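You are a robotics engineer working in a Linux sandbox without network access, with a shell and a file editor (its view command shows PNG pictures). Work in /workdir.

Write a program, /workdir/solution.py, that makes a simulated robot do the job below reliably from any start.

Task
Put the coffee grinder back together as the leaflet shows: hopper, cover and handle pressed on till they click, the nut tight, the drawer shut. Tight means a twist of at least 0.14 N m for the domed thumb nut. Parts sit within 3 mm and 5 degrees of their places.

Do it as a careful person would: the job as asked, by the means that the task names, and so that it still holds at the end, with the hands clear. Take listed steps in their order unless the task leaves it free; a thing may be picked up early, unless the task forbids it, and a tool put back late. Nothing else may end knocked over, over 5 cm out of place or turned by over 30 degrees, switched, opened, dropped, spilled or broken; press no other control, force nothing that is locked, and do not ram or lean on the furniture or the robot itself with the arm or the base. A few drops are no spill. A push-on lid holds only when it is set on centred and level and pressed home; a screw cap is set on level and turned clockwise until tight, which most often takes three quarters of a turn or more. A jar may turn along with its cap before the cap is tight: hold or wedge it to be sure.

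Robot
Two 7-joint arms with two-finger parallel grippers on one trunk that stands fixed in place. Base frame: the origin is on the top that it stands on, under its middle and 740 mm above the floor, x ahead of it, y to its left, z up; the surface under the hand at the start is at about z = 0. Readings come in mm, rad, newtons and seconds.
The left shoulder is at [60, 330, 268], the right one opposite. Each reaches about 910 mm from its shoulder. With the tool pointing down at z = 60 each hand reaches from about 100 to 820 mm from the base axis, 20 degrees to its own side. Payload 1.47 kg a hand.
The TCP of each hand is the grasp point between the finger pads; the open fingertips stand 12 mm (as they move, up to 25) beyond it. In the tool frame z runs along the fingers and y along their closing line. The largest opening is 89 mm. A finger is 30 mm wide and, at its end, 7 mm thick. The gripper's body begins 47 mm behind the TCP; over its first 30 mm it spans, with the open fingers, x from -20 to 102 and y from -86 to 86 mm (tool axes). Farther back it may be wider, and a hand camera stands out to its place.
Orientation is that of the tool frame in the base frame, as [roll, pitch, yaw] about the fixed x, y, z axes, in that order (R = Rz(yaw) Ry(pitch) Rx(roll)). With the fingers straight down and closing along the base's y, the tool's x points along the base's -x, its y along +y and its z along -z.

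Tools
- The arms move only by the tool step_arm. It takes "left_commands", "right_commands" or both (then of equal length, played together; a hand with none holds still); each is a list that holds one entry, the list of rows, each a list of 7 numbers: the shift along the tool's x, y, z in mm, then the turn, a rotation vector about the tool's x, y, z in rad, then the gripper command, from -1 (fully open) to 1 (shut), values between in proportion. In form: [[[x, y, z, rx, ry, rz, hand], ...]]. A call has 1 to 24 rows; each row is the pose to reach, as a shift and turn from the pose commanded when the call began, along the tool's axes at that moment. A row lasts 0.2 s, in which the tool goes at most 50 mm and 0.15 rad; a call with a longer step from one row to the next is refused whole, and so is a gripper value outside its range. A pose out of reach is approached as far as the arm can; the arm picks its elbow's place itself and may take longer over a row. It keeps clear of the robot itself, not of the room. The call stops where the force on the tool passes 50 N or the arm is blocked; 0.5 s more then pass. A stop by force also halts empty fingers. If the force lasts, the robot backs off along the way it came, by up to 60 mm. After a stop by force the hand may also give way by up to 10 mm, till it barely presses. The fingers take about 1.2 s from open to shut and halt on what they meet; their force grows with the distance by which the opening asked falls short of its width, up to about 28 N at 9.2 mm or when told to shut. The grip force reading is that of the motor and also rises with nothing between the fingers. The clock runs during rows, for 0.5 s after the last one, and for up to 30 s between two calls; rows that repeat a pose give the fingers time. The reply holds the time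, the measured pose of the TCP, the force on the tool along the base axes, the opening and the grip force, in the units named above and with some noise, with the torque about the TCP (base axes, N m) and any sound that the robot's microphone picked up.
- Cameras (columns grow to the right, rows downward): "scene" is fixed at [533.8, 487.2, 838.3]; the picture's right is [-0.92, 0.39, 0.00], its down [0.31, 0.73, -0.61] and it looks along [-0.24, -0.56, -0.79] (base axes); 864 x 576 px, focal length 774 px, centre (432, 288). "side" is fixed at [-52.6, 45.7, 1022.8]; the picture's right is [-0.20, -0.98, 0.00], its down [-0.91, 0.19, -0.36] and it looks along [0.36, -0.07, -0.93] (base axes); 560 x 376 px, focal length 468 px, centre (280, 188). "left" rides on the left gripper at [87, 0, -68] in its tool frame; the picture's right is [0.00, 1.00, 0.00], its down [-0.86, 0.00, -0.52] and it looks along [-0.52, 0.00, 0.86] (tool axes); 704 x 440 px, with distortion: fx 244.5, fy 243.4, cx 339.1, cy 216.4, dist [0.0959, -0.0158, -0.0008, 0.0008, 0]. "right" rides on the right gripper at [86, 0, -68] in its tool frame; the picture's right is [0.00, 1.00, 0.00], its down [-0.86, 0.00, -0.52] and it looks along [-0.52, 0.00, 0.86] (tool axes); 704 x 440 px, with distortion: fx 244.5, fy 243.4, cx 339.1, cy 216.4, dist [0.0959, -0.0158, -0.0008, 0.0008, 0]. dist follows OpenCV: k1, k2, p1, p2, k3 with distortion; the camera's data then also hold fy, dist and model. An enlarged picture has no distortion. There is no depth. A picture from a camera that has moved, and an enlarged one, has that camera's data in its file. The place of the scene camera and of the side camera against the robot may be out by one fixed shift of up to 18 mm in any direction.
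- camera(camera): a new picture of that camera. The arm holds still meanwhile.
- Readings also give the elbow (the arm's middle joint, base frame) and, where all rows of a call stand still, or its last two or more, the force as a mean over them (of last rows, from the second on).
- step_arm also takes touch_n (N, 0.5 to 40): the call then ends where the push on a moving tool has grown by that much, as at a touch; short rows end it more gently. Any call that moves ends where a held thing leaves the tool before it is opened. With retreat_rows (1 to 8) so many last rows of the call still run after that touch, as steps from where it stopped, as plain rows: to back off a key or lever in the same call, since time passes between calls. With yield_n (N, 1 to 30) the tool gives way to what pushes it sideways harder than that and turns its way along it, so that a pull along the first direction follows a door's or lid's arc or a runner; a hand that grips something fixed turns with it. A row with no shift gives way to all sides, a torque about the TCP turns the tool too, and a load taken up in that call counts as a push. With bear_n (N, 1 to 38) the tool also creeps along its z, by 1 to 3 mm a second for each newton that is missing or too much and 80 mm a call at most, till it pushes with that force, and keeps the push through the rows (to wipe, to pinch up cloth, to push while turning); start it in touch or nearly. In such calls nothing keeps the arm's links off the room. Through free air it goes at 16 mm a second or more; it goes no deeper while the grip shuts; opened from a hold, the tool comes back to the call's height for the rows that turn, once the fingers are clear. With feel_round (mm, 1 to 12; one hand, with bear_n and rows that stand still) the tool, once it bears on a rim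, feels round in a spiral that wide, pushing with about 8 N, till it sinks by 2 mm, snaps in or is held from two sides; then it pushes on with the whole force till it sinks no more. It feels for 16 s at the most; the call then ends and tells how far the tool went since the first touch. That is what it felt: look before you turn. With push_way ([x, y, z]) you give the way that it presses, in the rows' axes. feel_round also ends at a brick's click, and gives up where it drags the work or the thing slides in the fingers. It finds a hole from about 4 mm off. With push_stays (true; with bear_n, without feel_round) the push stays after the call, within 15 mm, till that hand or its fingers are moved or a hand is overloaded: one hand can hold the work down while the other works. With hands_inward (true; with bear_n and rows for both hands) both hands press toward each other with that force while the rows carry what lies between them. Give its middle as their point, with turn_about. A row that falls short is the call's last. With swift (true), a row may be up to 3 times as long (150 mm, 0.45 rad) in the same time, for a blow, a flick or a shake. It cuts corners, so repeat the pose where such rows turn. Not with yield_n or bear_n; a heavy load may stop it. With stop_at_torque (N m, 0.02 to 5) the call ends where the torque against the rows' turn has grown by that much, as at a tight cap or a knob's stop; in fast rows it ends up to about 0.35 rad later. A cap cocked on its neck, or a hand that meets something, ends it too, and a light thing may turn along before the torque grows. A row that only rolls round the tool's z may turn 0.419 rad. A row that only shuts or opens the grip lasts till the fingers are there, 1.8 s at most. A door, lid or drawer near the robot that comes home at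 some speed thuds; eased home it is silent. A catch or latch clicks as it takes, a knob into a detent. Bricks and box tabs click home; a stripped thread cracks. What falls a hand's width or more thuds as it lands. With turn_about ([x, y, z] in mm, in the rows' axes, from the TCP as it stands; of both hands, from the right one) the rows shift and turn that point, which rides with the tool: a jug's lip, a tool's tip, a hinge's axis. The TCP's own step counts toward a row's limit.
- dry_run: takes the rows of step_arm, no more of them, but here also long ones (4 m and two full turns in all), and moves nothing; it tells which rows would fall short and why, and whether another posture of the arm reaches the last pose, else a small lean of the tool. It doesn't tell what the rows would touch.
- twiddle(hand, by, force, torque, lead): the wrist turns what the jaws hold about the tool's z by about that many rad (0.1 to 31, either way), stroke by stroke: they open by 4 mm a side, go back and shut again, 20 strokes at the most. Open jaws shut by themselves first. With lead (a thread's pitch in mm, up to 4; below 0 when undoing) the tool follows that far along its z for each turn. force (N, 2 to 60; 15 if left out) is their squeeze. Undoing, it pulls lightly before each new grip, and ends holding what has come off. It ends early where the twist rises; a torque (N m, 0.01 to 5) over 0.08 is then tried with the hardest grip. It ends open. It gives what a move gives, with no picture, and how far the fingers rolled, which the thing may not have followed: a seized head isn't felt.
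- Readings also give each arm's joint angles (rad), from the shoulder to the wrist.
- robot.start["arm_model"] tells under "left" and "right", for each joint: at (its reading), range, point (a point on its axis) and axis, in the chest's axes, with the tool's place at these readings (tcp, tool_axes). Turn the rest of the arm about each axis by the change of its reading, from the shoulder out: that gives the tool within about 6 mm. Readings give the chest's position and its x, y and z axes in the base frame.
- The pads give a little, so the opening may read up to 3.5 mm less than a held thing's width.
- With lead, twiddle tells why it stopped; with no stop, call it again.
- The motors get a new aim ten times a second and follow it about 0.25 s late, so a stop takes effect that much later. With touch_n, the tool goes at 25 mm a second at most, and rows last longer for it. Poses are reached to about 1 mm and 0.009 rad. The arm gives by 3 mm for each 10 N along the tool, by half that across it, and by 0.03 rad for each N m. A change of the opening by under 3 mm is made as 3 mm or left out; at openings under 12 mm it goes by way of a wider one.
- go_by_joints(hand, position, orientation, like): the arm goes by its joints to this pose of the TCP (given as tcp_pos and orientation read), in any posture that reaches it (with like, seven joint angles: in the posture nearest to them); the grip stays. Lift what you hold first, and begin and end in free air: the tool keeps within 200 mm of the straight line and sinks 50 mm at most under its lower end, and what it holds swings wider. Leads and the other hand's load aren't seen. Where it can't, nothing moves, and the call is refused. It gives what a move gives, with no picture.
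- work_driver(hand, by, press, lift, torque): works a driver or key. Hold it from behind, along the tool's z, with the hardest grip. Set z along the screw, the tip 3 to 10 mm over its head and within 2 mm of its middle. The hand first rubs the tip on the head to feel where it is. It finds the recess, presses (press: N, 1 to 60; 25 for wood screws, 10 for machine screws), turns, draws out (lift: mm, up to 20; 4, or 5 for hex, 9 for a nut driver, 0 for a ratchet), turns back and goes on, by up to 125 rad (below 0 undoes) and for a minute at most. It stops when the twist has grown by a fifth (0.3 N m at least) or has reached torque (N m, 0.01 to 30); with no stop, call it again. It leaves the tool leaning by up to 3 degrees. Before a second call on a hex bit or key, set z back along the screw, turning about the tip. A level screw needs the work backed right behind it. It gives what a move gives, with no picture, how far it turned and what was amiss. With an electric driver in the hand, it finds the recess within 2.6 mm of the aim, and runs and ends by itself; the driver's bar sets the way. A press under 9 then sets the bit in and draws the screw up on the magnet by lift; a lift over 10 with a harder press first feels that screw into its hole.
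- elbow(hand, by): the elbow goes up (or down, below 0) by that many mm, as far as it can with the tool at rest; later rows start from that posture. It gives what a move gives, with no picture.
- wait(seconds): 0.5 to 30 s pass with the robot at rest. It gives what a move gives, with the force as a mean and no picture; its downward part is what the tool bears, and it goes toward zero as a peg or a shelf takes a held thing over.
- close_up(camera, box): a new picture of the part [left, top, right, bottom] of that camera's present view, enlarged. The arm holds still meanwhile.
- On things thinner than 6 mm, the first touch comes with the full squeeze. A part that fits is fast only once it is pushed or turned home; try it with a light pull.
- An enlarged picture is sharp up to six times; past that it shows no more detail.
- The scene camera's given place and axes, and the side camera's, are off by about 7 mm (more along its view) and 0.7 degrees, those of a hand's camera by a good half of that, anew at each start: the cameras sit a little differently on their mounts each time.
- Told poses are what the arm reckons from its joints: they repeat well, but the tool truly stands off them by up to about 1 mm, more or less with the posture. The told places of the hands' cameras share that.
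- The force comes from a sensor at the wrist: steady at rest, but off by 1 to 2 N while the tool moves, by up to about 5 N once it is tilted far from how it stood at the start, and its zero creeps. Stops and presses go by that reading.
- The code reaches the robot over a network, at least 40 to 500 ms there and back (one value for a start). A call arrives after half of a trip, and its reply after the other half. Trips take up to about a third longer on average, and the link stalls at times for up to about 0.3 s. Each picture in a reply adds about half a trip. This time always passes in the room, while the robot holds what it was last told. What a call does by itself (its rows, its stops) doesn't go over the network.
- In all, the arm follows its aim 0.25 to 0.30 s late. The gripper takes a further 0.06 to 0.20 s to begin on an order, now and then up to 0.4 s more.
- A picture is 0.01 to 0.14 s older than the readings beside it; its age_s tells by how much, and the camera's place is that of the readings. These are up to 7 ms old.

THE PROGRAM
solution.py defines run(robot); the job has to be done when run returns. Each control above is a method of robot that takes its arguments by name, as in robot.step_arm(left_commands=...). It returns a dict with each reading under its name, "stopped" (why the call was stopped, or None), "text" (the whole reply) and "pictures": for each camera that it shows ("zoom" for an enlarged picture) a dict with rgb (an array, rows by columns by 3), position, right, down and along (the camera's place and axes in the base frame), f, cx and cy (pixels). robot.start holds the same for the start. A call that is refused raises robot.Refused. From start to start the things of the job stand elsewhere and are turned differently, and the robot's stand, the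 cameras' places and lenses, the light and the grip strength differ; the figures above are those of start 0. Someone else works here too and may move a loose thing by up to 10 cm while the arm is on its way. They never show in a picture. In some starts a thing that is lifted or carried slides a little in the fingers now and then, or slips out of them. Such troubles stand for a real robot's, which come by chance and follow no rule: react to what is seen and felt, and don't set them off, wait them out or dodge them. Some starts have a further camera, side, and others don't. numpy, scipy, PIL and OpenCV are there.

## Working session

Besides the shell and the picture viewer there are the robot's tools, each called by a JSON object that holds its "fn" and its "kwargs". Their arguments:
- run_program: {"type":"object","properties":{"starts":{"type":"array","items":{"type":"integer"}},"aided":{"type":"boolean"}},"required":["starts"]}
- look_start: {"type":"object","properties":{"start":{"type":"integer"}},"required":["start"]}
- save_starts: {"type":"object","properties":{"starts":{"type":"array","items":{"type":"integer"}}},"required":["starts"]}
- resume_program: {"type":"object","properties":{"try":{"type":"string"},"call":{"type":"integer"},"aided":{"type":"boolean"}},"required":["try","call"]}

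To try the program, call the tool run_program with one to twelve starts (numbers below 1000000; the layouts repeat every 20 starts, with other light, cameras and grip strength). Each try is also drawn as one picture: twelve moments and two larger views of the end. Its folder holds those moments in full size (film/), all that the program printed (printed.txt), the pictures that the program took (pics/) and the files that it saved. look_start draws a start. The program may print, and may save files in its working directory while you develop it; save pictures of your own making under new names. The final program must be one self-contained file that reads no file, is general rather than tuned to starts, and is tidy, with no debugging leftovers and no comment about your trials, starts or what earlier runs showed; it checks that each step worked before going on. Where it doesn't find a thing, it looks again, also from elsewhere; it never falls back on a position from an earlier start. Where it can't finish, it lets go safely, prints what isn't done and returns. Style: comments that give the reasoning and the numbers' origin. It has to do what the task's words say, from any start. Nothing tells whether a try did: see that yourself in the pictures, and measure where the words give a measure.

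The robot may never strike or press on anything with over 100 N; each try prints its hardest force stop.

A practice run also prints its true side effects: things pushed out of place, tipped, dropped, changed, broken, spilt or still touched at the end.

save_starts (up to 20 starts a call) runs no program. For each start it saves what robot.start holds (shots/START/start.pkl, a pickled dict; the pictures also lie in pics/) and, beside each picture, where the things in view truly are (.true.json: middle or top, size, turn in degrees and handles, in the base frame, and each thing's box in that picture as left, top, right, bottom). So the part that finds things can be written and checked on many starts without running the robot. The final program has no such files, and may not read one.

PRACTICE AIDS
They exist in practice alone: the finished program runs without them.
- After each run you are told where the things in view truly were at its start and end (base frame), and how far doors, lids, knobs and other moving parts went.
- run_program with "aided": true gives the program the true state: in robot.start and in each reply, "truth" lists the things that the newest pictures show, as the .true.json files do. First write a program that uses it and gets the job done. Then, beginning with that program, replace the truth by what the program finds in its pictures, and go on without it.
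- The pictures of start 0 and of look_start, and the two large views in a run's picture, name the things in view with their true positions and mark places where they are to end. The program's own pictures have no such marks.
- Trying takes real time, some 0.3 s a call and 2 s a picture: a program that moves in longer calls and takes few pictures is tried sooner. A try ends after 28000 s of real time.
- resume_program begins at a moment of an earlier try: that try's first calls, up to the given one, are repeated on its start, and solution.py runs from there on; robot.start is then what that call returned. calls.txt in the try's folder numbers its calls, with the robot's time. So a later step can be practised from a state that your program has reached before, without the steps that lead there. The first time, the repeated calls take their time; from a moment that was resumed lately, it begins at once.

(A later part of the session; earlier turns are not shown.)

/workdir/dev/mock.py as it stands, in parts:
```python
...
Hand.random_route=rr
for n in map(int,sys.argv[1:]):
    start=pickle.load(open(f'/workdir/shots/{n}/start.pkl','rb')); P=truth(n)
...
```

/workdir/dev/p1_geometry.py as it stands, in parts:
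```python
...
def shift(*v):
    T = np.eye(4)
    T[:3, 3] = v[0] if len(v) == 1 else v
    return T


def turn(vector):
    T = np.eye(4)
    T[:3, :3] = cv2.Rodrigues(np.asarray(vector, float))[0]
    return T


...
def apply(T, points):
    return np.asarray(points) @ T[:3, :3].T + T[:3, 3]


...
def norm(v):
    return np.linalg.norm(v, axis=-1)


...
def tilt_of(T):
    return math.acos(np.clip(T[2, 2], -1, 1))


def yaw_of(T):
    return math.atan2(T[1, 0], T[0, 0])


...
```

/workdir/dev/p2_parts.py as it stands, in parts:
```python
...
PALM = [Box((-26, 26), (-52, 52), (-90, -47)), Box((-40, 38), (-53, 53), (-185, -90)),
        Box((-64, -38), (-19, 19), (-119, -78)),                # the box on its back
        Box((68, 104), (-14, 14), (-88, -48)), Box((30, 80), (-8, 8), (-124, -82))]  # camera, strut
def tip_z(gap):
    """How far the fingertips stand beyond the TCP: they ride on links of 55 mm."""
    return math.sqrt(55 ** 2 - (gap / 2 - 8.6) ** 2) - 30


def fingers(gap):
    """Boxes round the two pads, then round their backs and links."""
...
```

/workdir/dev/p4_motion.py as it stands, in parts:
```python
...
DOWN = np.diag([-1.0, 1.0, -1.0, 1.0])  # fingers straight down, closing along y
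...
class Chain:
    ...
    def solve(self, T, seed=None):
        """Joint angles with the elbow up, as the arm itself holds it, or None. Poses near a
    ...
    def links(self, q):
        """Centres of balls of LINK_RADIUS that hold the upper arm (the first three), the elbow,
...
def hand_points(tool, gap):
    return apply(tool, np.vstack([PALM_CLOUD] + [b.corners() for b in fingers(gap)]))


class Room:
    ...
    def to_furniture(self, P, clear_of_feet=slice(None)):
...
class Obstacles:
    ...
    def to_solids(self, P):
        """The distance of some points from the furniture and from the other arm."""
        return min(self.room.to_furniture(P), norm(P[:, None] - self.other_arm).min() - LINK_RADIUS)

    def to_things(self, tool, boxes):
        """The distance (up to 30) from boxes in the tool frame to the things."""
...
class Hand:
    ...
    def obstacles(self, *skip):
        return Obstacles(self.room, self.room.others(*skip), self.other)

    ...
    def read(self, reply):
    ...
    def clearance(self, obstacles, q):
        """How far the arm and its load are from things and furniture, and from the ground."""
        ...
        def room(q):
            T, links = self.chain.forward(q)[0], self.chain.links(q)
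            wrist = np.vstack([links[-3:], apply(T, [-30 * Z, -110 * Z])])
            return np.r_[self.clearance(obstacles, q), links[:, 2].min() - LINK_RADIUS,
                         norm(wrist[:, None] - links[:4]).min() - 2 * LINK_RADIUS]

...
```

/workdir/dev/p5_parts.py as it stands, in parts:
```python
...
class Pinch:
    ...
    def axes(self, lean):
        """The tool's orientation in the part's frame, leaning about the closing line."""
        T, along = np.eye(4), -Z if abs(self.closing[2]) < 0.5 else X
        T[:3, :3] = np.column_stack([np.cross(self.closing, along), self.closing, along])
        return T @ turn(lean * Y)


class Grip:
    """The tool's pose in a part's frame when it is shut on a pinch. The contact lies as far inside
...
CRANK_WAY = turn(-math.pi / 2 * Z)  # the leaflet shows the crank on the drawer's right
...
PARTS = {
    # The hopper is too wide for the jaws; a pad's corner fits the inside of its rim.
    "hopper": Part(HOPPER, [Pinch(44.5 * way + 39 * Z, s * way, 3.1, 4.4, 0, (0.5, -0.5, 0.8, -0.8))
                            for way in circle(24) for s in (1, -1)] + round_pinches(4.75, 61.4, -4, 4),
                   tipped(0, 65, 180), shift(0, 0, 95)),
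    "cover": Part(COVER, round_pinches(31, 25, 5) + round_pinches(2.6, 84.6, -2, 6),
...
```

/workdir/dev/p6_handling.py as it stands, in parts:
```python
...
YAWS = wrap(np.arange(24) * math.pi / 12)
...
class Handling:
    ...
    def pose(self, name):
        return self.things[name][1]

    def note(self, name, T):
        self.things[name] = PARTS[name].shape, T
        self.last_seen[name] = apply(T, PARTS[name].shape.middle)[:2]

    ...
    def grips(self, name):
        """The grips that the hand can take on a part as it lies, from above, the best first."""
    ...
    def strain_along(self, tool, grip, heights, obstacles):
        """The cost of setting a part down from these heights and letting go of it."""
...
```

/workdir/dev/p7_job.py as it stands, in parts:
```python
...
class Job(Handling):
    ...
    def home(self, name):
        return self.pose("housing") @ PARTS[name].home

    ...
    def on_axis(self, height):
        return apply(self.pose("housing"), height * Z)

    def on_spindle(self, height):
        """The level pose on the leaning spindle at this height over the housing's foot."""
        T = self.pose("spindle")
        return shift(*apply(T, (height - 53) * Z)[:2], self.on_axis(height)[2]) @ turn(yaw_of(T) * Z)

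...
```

```bash
cd /workdir; cat mock/all.txt; grep -h "pick" mock/*.txt | awk '$6>5' | sort | uniq -c
```

```text
=== layout 0 [420. -55.] missing set() right [306.2, -347.2, 382.2]
   rows beyond my IK limits right 6 6 line <module> [-0.93 -0.9   0.44  2.2   0.35  1.78  2.57]
   random route right 3 0s <module>
   put down [159.99  85.01   0.  ] yaw 120.00 tilt 0.00
   put down [265.2  85.   10. ] yaw 0.00 tilt 0.00
=== layout 1 [ 370. -105.] missing set() right [320.7, -391.0, 357.2]
   rows beyond my IK limits right 6 7 line <module> [-0.43 -0.72  0.15  2.17  0.1   1.68  2.84]
   random route right 2 0s <module>
   put down [109.99 174.99   0.  ] yaw -120.00 tilt 0.00
 drawer FAILED Trouble there is no way to move the drawer to a free place ['fit_drawer', 'enter_drawer', 'enter_drawer', 'fetch', 'move_aside', 'free_goal']
   put down [250.    34.96  10.  ] yaw -90.00 tilt 0.00
=== layout 3 [420. -55.] missing set() right [303.9, -348.1, 356.2]
   rows beyond my IK limits right 7 7 line <module> [-1.14 -1.03  0.53  2.28  0.46  1.8   2.41]
   random route right 3 0s <module>
   put down [440. 125.  10.] yaw -60.00 tilt 0.00
=== layout 4 [ 420. -155.] missing set() right [336.5, -317.6, 371.0]
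   rows beyond my IK limits right 7 7 line <module> [ 0.88 -0.81 -0.48  2.19 -0.35  1.69 -2.66]
   random route right 3 0s <module>
   put down [281.45  17.13  10.  ] yaw -60.00 tilt 0.00
   random route left 3 0s go_over
=== layout 5 [420. -55.] missing set() right [201.5, -588.1, 352.0]
   rows beyond my IK limits right 1 1 hold_crank fit_nut [ 0.79 -1.44 -0.64  2.11 -0.85  2.23 -3.06]
   rows beyond my IK limits right 2 2 hold_crank fit_nut [ 0.79 -1.44 -0.64  2.11 -0.85  2.23 -3.06]
   random route right 12 6s hold_crank
=== layout 6 [ 370. -105.] missing set() right [365.4, -389.5, 352.9]
   rows beyond my IK limits right 8 8 line <module> [-0.91 -0.67  0.48  2.18  0.29  1.57  2.62]
   random route right 2 0s <module>
   random route left 4 0s go_over
   random route left 2 0s lower_in
   random route left 4 0s finish
=== layout 7 [420. -55.] missing set() right [314.8, -339.2, 334.0]
   rows beyond my IK limits right 7 7 line <module> [-1.15 -1.06  0.59  2.33  0.52  1.76  2.42]
   random route right 3 0s <module>
   put down [420. 105.  10.] yaw -120.00 tilt 0.00
 nut FAILED Trouble there is no way to move the nut to a free place ['fit_nut', 'lower_in', 'fetch', 'move_aside', 'free_goal']
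=== layout 8 [420. -55.] missing set() right [331.4, -322.6, 358.8]
   rows beyond my IK limits right 7 7 line <module> [-0.83 -0.85  0.5   2.24  0.37  1.68  2.7 ]
   random route right 3 0s <module>
   put down [300. 105.  10.] yaw -150.00 tilt 0.00
   put down [380. 145.  10.] yaw 120.00 tilt 0.00
   random route left 4 1s go_over
=== layout 10 [420. -55.] missing set() right [400.1, -353.4, 289.1]
   rows beyond my IK limits right 9 9 line <module> [-0.94 -0.64  0.67  2.29  0.38  1.39  2.7 ]
   random route right 3 0s <module>
   put down [320. 105.  10.] yaw 120.00 tilt 0.00
   put down [440. 225.   0.] yaw 0.00 tilt 0.00
   put down [ 300.  -249.8   10. ] yaw 90.00 tilt 0.00
=== layout 11 [420. -55.] missing set() right [317.9, -229.2, 375.6]
   rows beyond my IK limits right 6 6 line <module> [ 0.61 -0.67 -0.15  2.19 -0.09  1.62 -2.65]
   random route right 2 0s <module>
   put down [300.    49.62  29.12] yaw 90.00 tilt 74.00
=== layout 12 [370. -55.] missing set() right [372.9, -273.8, 329.6]
   rows beyond my IK limits right 8 8 line <module> [-0.89 -0.81  0.7   2.22  0.48  1.6   2.79]
   random route right 2 0s <module>
   random route left 2 1s look_round
   random route left 2 0s look_round
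   random route left 3 0s look_round
   random route left 2 0s look_round
   random route left 5 1s go_over
   random route left 3 1s lower_in
   random route left 5 1s finish
=== layout 13 [ 370. -105.] missing set() right [390.2, -364.1, 317.6]
   rows beyond my IK limits right 8 8 line <module> [-0.96 -0.66  0.62  2.24  0.37  1.47  2.66]
   random route right 3 0s <module>
   put down [270.  55.  10.] yaw -90.00 tilt 0.00
   put down [ 195.2 -265.    10. ] yaw 0.00 tilt 0.00
   put down [ 195.2 -265.    10. ] yaw 0.00 tilt 0.00
   put down [ 195.2 -265.    10. ] yaw 0.00 tilt 0.00
   put down [ 195.2 -265.    10. ] yaw 0.00 tilt 0.00
 drawer FAILED Trouble there is no good grip on the drawer ['fit_drawer', 'enter_drawer', 'enter_drawer', 'fetch']
   random route left 4 0s go_over
   random route left 2 0s lower_in
=== layout 14 [420. -55.] missing set() right [320.9, -224.1, 373.6]
   rows beyond my IK limits right 6 6 line <module> [ 0.6  -0.66 -0.14  2.19 -0.09  1.6  -2.65]
   random route right 2 0s <module>
   put down [340. 105.  10.] yaw -120.00 tilt 0.00
   put down [180.  65.   0.] yaw 30.00 tilt 0.00
=== layout 15 [420. -55.] missing set() right [197.8, -589.3, 342.8]
   put down [160.  45.   0.] yaw 150.00 tilt 0.00
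   rows beyond my IK limits right 1 1 hold_crank fit_nut [ 0.79 -1.47 -0.65  2.14 -0.87  2.24 -3.06]
   rows beyond my IK limits right 2 2 hold_crank fit_nut [ 0.79 -1.47 -0.65  2.14 -0.87  2.24 -3.06]
   random route right 11 6s hold_crank
=== layout 16 [ 420. -105.] missing set() right [351.5, -402.0, 324.4]
   rows beyond my IK limits right 7 8 line <module> [-0.42 -0.65  0.15  2.23  0.09  1.56  2.84]
   random route right 3 0s <module>
   put down [300.  35.  10.] yaw -90.00 tilt 0.00
   put down [180.  35.   0.] yaw -60.00 tilt 0.00
=== layout 17 [420. -55.] missing set() right [414.2, -337.4, 303.5]
   rows beyond my IK limits right 9 9 line <module> [-1.03 -0.65  0.76  2.21  0.43  1.44  2.71]
   random route right 3 0s <module>
=== layout 18 [420. -55.] missing set() right [380.5, -349.5, 347.4]
   rows beyond my IK limits right 8 8 line <module> [-0.99 -0.71  0.62  2.17  0.39  1.58  2.65]
   random route right 3 0s <module>
   put down [320. 225.   0.] yaw -120.00 tilt 0.00
   put down [280. 105.  10.] yaw -90.00 tilt 0.00
=== layout 19 [420. -55.] missing set() right [350.3, -302.4, 328.7]
   rows beyond my IK limits right 8 8 line <module> [-0.8  -0.83  0.58  2.29  0.41  1.59  2.76]
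   random route right 2 0s <module>
   put down [400.  85.  10.] yaw -180.00 tilt 0.00
=== layout 2 [420. -55.] missing set() right [211.9, -581.1, 308.1]
   put down [180.  65.   0.] yaw -150.00 tilt 0.00
   put down [329.61  87.48  21.04] yaw 56.57 tilt 90.00
   put down [329.61  87.48  21.04] yaw 56.57 tilt 90.00
   put down [329.61  87.48  21.04] yaw 56.57 tilt 90.00
   put down [329.61  87.48  21.04] yaw 56.57 tilt 90.00
 crank FAILED Trouble there is no good grip on the crank ['fit_crank', 'lower_in', 'fetch']
   random route left 4 1s go_over
   random route left 3 1s lower_in
   rows beyond my IK limits right 1 1 hold_crank fit_nut [ 0.73 -1.49 -0.72  2.25 -0.89  2.13 -3.06]
   rows beyond my IK limits right 2 2 hold_crank fit_nut [ 0.73 -1.49 -0.72  2.25 -0.89  2.13 -3.06]
   random route right 8 7s hold_crank
      1    pick crank lean 0.20 cost 6.4 gap 22 w 5.8
      1    pick crank lean 0.40 cost 5.1 gap 36 w 20.2
      1    pick crank lean 0.60 cost 6.9 gap 36 w 20.2
      1    pick crank lean 0.80 cost 9.8 gap 22 w 5.8
      1    pick crank lean 1.57 cost 10.0 gap 15 w 7
      3    pick crank lean 1.60 cost 7.7 gap 36 w 20.2
      1    pick nut lean 0.40 cost 6.0 gap 30 w 21.6
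      1    pick nut lean 0.40 cost 7.5 gap 30 w 21.6
      1    pick nut lean 0.80 cost 5.9 gap 38 w 21.6
      1    pick ring lean 0.60 cost 6.6 gap 68 w 52.2
      1    pick washer lean 0.40 cost 5.6 gap 38 w 22.1
```

```bash
cd /workdir; sed -e 's/^for n in map(int,sys.argv\[1:\]):/def setup(n):/' dev/mock.py | sed -e '/^    for name,step in job.steps/,$d' > dev/mocklib.py; echo "    return job" >> dev/mocklib.py
cat > dev/t21.py <<'E'
exec(open('/workdir/dev/mocklib.py').read())
for n in (9,1,13,7):
    job=setup(n); b=job.room.bench[:3,3]
    for k in PARTS: print('  ',k,(apply(job.pose(k),PARTS[k].shape.middle)).round(),round(math.degrees(yaw_of(job.pose(k)))),round(math.degrees(tilt_of(job.pose(k)))))
    k='nut' if n==7 else 'drawer'
    for g in job.grips(k)[:12]: print('    grip',g.pose[:3,3].round(),g.pose[:3,1].round(),g.pose[:3,2].round(2),round(g.cost,1))
    if n==9:
        hub=job.on_axis(180.2); straddle = (shift(75, 3, 2) @ turn((math.pi - 0.45) * Z) @ DOWN @ turn(-1.0 * Y) @ shift(0, 0, -tip_z(21)))
        for h in (0,45):
            T=shift(h*Z)@shift(hub)@CRANK_WAY@straddle; q=job.helper.chain.solve(T); print('hold',h,q, q is not None and job.helper.clearance(job.helper.obstacles(),q))
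E
python3 dev/t21.py
```

```text
=== layout 9 [ 370. -105.] missing set() right [186.8, -711.0, 267.5]
   hopper [337. 167.  22.] 28 0
   cover [ 183. -144.   28.] -176 0
   drawer [ 212. -352.   28.] -46 8
   spindle [ 425. -230.   86.] -90 0
   ring [172. 152.  16.] -123 0
   crank [ 312. -240.   22.] 178 0
   collar [ 425. -300.   20.] -90 0
   handle [152. -60.  17.] 53 0
   washer [ 365. -300.   20.] -90 0
   nut [ 352. -394.    9.] -146 0
hold 0 [-0.23 -0.73  0.15  2.97  1.35  1.05  1.07] [  7.74 134.11]
hold 45 [-0.28 -0.85  0.15  2.91  1.25  1.15  1.23] [ 28.05 179.11]
=== layout 1 [ 370. -105.] missing set() right [320.7, -391.0, 357.2]
   rows beyond my IK limits right 6 7 line setup [-0.43 -0.72  0.15  2.17  0.1   1.68  2.84]
   random route right 2 0s setup
   hopper [ 202. -128.   32.] -155 0
   cover [293.  65.  28.] -90 0
   drawer [ 208. -317.   29.] -93 0
   spindle [ 425. -230.   86.] -90 0
   ring [230. 183.  16.] -176 0
   crank [ 351. -331.   24.] 125 13
   collar [ 425. -300.   20.] -90 0
   handle [175.   7.  27.] 109 0
   washer [ 365. -300.   20.] -90 0
   nut [ 432. -389.    9.] 73 0
=== layout 13 [ 370. -105.] missing set() right [390.2, -364.1, 317.6]
   rows beyond my IK limits right 8 8 line setup [-0.96 -0.66  0.62  2.24  0.37  1.47  2.66]
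   random route right 3 0s setup
   hopper [413. 118.  32.] 113 0
   cover [181. -48.  28.] -116 0
   drawer [ 200. -278.   29.] 56 0
   spindle [ 425. -230.   86.] -90 0
   ring [249. 189.  16.] 4 0
   crank [ 323. -260.   30.] -90 0
   collar [ 425. -300.   20.] -90 0
   handle [186. 160.  17.] -74 0
   washer [ 365. -300.   20.] -90 0
   nut [ 370. -230.   20.] -90 0
    grip [22.  0. 30.] [ 0. -1.  0.] [-0.2   0.   -0.98] 2.1
    grip [23.  0. 32.] [ 0. -1.  0.] [-0.39  0.   -0.92] 2.9
    grip [23.  0. 32.] [0. 1. 0.] [-0.39  0.   -0.92] 3.0
    grip [40.  0. 31.] [ 0. -1.  0.] [ 0.  0. -1.] 3.7
    grip [42.  0. 30.] [0. 1. 0.] [-0.2   0.   -0.98] 3.7
    grip [42.  0. 30.] [ 0. -1.  0.] [-0.2   0.   -0.98] 3.7
    grip [40.  0. 31.] [0. 1. 0.] [ 0.  0. -1.] 3.9
    grip [24.  0. 33.] [ 0. -1.  0.] [-0.56  0.   -0.83] 4.1
    grip [24.  0. 33.] [0. 1. 0.] [-0.56  0.   -0.83] 4.1
    grip [42.  0. 32.] [0. 1. 0.] [-0.39  0.   -0.92] 4.8
    grip [42.  0. 32.] [ 0. -1.  0.] [-0.39  0.   -0.92] 4.8
    grip [43.  0. 33.] [ 0. -1.  0.] [-0.56  0.   -0.83] 6.1
=== layout 7 [420. -55.] missing set() right [314.8, -339.2, 334.0]
   rows beyond my IK limits right 7 7 line setup [-1.15 -1.06  0.59  2.33  0.52  1.76  2.42]
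   random route right 3 1s setup
   hopper [517. 180.  27.] 0 12
   cover [297. 112.  28.] 81 0
   drawer [ 243. -288.   29.] -136 0
   spindle [ 475. -180.   86.] -90 0
   ring [279. -48.  26.] 119 0
   crank [ 391. -271.   24.] -112 41
   collar [ 475. -250.   20.] -90 0
   handle [248. 229.  17.] -38 0
   washer [ 439. -258.   12.] -91 0
   nut [ 502. -309.   10.] -59 0
    grip [ 1. -0. 31.] [-0. -1.  0.] [ 0.39 -0.   -0.92] 3.0
    grip [ 1. -0. 31.] [-0. -1.  0.] [ 0.38 -0.1  -0.92] 3.3
    grip [ 1. -1. 31.] [-0. -1.  0.] [ 0.34 -0.19 -0.92] 3.3
    grip [ 1. -1. 31.] [1. 1. 0.] [ 0.28 -0.28 -0.92] 3.4
    grip [ 1. -1. 31.] [-1. -1.  0.] [ 0.28 -0.28 -0.92] 3.4
    grip [ 3.  1. 33.] [ 0. -1.  0.] [ 0.38  0.1  -0.92] 4.6
    grip [ 3.  1. 33.] [-0.  1.  0.] [ 0.38  0.1  -0.92] 5.1
```

```bash
cd /workdir; cat > dev/t22.py <<'E'
exec(open('/workdir/dev/mocklib.py').read())
def why(job,name,maxn=60):
    self=job; hand,(shape,T)=self.hand,self.things[name]; ob=hand.obstacles(name); down=-T[2,:3]
    for pinch in PARTS[name].pinches[:4]:
        for lean in pinch.leans[::2]:
            if pinch.axes(lean)[:3,2]@down<0.5: continue
            g=Grip(pinch,lean,down,20,shape.cloud); tool=T@g.pose; q=hand.chain.solve(tool)
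            if q is None: print('  ',pinch.point,pinch.closing,round(lean,1),'no IK'); continue
            c=hand.chain.links(q)
            print('  ',pinch.point,pinch.closing,round(lean,1),q,'things %.0f furn %.0f'%(ob.to_things(tool,fingers(g.gap)+PALM),ob.to_solids(hand_points(tool,g.gap))),'links: tree %.0f furn %.0f ohand %.0f oarm %.0f'%(ob.tree.query(c)[0].min()-68,job.room.to_furniture(c,slice(3,None))-68,norm(c[:,None]-ob.other_hand).min()-128,norm(c[:,None]-ob.other_arm).min()-136), [round(job.room.to_furniture(np.array([p]*4),slice(3,None))-68) for p in c])
for n in (9,1):
    job=setup(n); why(job,'drawer')
E
python3 dev/t22.py
```

```text
=== layout 9 [ 370. -105.] missing set() right [186.8, -711.0, 267.5]
   [20.  0. 22.] [0. 1. 0.] -1.0 [ 1.37  0.74  0.15  1.76 -1.77  0.65 -1.01] things 30 furn -55 links: tree 96 furn -29 ohand 331 oarm 112 [-55, 14, 68, 27, -5, -4, -20, -22, -21, -17, 3, 31, 37, 20, -4, -29]
   [20.  0. 22.] [0. 1. 0.] -0.6 [ 1.31  0.78  0.15  1.56 -0.87  0.6  -1.89] things 30 furn -50 links: tree 154 furn -81 ohand 236 oarm 28 [-57, 12, 68, 37, -3, 5, -3, 1, 4, 18, 43, 42, 4, -14, -81, -75]
   [20.  0. 22.] [0. 1. 0.] -0.2 [ 1.31  0.96  0.15  1.15 -0.3   1.02 -2.4 ] things 30 furn -19 links: tree 179 furn -33 ohand 163 oarm 31 [-57, 11, 45, 30, -18, 2, 7, 12, 28, 56, 34, -4, -32, -33, -31, -25]
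   [20.  0. 22.] [0. 1. 0.] 0.2 no IK
   [20.  0. 22.] [0. 1. 0.] 0.6 no IK
   [20.  0. 22.] [-0. -1. -0.] -0.6 no IK
   [20.  0. 22.] [-0. -1. -0.] -0.2 no IK
   [20.  0. 22.] [-0. -1. -0.] 0.2 [ 1.31  0.96  0.15  1.15 -0.3   1.02  0.74] things 30 furn -20 links: tree 179 furn -33 ohand 163 oarm 31 [-57, 11, 45, 30, -18, 2, 7, 12, 28, 56, 34, -4, -32, -33, -32, -25]
   [20.  0. 22.] [-0. -1. -0.] 0.6 [ 1.31  0.78  0.15  1.56 -0.87  0.6   1.25] things 30 furn -50 links: tree 154 furn -81 ohand 236 oarm 28 [-57, 12, 68, 37, -3, 5, -3, 1, 4, 18, 43, 42, 4, -14, -81, -75]
   [20.  0. 22.] [-0. -1. -0.] 1.0 [ 1.35  0.73  0.15  1.72 -1.71  0.63  2.04] things 30 furn -50 links: tree 113 furn -43 ohand 307 oarm 90 [-54, 14, 71, 32, -1, 1, -16, -16, -15, -9, 13, 41, 29, 11, -18, -43]
   [40.  0. 22.] [0. 1. 0.] -1.0 [ 1.33  0.79  0.15  1.64 -1.72  0.61 -1.12] things 30 furn -51 links: tree 106 furn -57 ohand 296 oarm 87 [-58, 12, 64, 32, -7, 1, -9, -7, -4, 6, 29, 52, 17, -1, -32, -57]
   [40.  0. 22.] [0. 1. 0.] -0.6 [ 1.3   0.84  0.15  1.49 -0.86  0.61 -1.93] things 30 furn -49 links: tree 147 furn -81 ohand 226 oarm 31 [-61, 11, 61, 37, -7, 6, 3, 7, 12, 29, 56, 32, -3, -20, -81, -62]
   [40.  0. 22.] [0. 1. 0.] -0.2 [ 1.31  1.05  0.15  1.   -0.3   1.09 -2.43] things 30 furn -9 links: tree 179 furn -24 ohand 149 oarm 40 [-52, 13, 38, 30, -19, 5, 12, 19, 39, 62, 23, -10, -24, -21, -18, -11]
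   [40.  0. 22.] [0. 1. 0.] 0.2 no IK
   [40.  0. 22.] [0. 1. 0.] 0.6 no IK
   [40.  0. 22.] [-0. -1. -0.] -0.6 no IK
   [40.  0. 22.] [-0. -1. -0.] -0.2 no IK
   [40.  0. 22.] [-0. -1. -0.] 0.2 [ 1.31  1.05  0.15  1.   -0.3   1.08  0.71] things 30 furn -6 links: tree 179 furn -25 ohand 149 oarm 40 [-52, 13, 38, 30, -19, 5, 11, 19, 39, 63, 23, -10, -25, -21, -18, -11]
   [40.  0. 22.] [-0. -1. -0.] 0.6 [ 1.3   0.84  0.15  1.49 -0.86  0.61  1.22] things 30 furn -50 links: tree 147 furn -81 ohand 226 oarm 31 [-61, 11, 61, 37, -7, 6, 3, 7, 12, 29, 56, 32, -3, -20, -81, -62]
   [40.  0. 22.] [-0. -1. -0.] 1.0 [ 1.33  0.79  0.15  1.64 -1.72  0.61  2.02] things 30 furn -51 links: tree 106 furn -57 ohand 296 oarm 87 [-58, 12, 64, 32, -7, 1, -9, -7, -4, 6, 29, 52, 17, -1, -32, -57]
=== layout 1 [ 370. -105.] missing set() right [320.7, -391.0, 357.2]
   rows beyond my IK limits right 6 7 line setup [-0.43 -0.72  0.15  2.17  0.1   1.68  2.84]
   random route right 2 0s setup
   [20.  0. 22.] [0. 1. 0.] -1.0 [1.14 0.63 0.15 1.95 2.54 0.46 0.27] things -8 furn 10 links: tree 18 furn 40 ohand 341 oarm 181 [-47, 16, 85, 85, 42, 54, 43, 40, 45, 51, 58, 69, 85, 84, 60, 69]
   [20.  0. 22.] [0. 1. 0.] -0.6 no IK
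   [20.  0. 22.] [0. 1. 0.] -0.2 no IK
   [20.  0. 22.] [0. 1. 0.] 0.2 no IK
   [20.  0. 22.] [0. 1. 0.] 0.6 no IK
   [20.  0. 22.] [0. 1. 0.] 1.0 no IK
   [20.  0. 22.] [-0. -1. -0.] -1.0 no IK
   [20.  0. 22.] [-0. -1. -0.] -0.6 no IK
   [20.  0. 22.] [-0. -1. -0.] -0.2 [ 1.28  1.05  0.15  0.95 -0.18  1.34 -0.19] things 30 furn -7 links: tree 162 furn -12 ohand 291 oarm 68 [-52, 13, 42, 37, -12, 13, 21, 29, 50, 66, 30, 1, -7, -3, 8, 9]
   [20.  0. 22.] [-0. -1. -0.] 0.2 [ 1.2   0.71  0.15  1.66 -0.06  0.59 -0.27] things 30 furn -6 links: tree 122 furn 13 ohand 302 oarm 94 [-52, 12, 83, 67, 23, 36, 27, 32, 39, 47, 65, 78, 49, 36, 14, 13]
   [20.  0. 22.] [-0. -1. -0.] 0.6 no IK
   [20.  0. 22.] [-0. -1. -0.] 1.0 [ 1.16  0.61  0.15  1.91  2.5   0.4  -2.8 ] things 1 furn 1 links: tree 41 furn 33 ohand 334 oarm 159 [-46, 17, 87, 82, 40, 51, 37, 33, 38, 45, 53, 66, 85, 81, 71, 79]
   [40.  0. 22.] [0. 1. 0.] -1.0 no IK
   [40.  0. 22.] [0. 1. 0.] -0.6 no IK
   [40.  0. 22.] [0. 1. 0.] -0.2 no IK
   [40.  0. 22.] [0. 1. 0.] 0.2 no IK
   [40.  0. 22.] [0. 1. 0.] 0.6 no IK
   [40.  0. 22.] [0. 1. 0.] 1.0 no IK
   [40.  0. 22.] [-0. -1. -0.] -1.0 no IK
   [40.  0. 22.] [-0. -1. -0.] -0.6 no IK
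   [40.  0. 22.] [-0. -1. -0.] -0.2 [ 1.31  1.21  0.15  0.66 -0.19  1.47 -0.2 ] things 30 furn -8 links: tree 167 furn -21 ohand 296 oarm 62 [-45, 21, 26, 29, -21, 8, 16, 28, 55, 49, 13, -11, -9, -5, 7, 7]
   [40.  0. 22.] [-0. -1. -0.] 0.2 [ 1.21  0.77  0.15  1.55 -0.07  0.64 -0.26] things 30 furn -7 links: tree 134 furn 12 ohand 302 oarm 88 [-56, 10, 80, 60, 15, 30, 25, 32, 39, 51, 72, 61, 33, 21, 12, 12]
   [40.  0. 22.] [-0. -1. -0.] 0.6 no IK
   [40.  0. 22.] [-0. -1. -0.] 1.0 no IK
```

```bash
cd /workdir; cat mock/7.txt | tail -14; cat > dev/t23.py <<'E'
exec(open('/workdir/dev/mocklib.py').read())
job=setup(7)
for k in PARTS:
    if k not in('nut','handle'): job.note(k,job.home(k))
gs=job.grips('nut'); print(len(gs))
ob=job.hand.obstacles('nut'); seat=job.on_spindle(199)
for g in gs:
    print(g.pose[:3,3],g.pose[:3,2],g.lean,hand_points(g.pose,g.width)[:,2].min(), [round(job.strain_along(seat@turn(y*Z)@g.pose,g,(0,28,3),ob),1) for y in YAWS[::3]])
E
python3 dev/t23.py
```

```text
   pick hopper lean 0.50 cost 3.2 gap 19 w 3.1
 hopper ok cpu 6 calls 43
   pick cover lean 0.00 cost 0.7 gap 41 w 25
 cover ok cpu 8 calls 45
   pick collar lean 0.00 cost 1.4 gap 46 w 29.7
 collar ok cpu 5 calls 27
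   pick washer lean 0.00 cost 2.7 gap 38 w 22.1
 washer ok cpu 4 calls 29
   pick crank lean 0.60 cost 6.9 gap 36 w 20.2
 crank ok cpu 4 calls 27
 nut FAILED Trouble there is no way to move the nut to a free place ['fit_nut', 'lower_in', 'fetch', 'move_aside', 'free_goal']
   pick handle lean 0.40 cost 2.2 gap 45 w 29
 handle ok cpu 13 calls 46
 last check ok cpu 0 calls 2
=== layout 7 [420. -55.] missing set() right [314.8, -339.2, 334.0]
   rows beyond my IK limits right 7 7 line setup [-1.15 -1.06  0.59  2.33  0.52  1.76  2.42]
   random route right 3 1s setup
0
```

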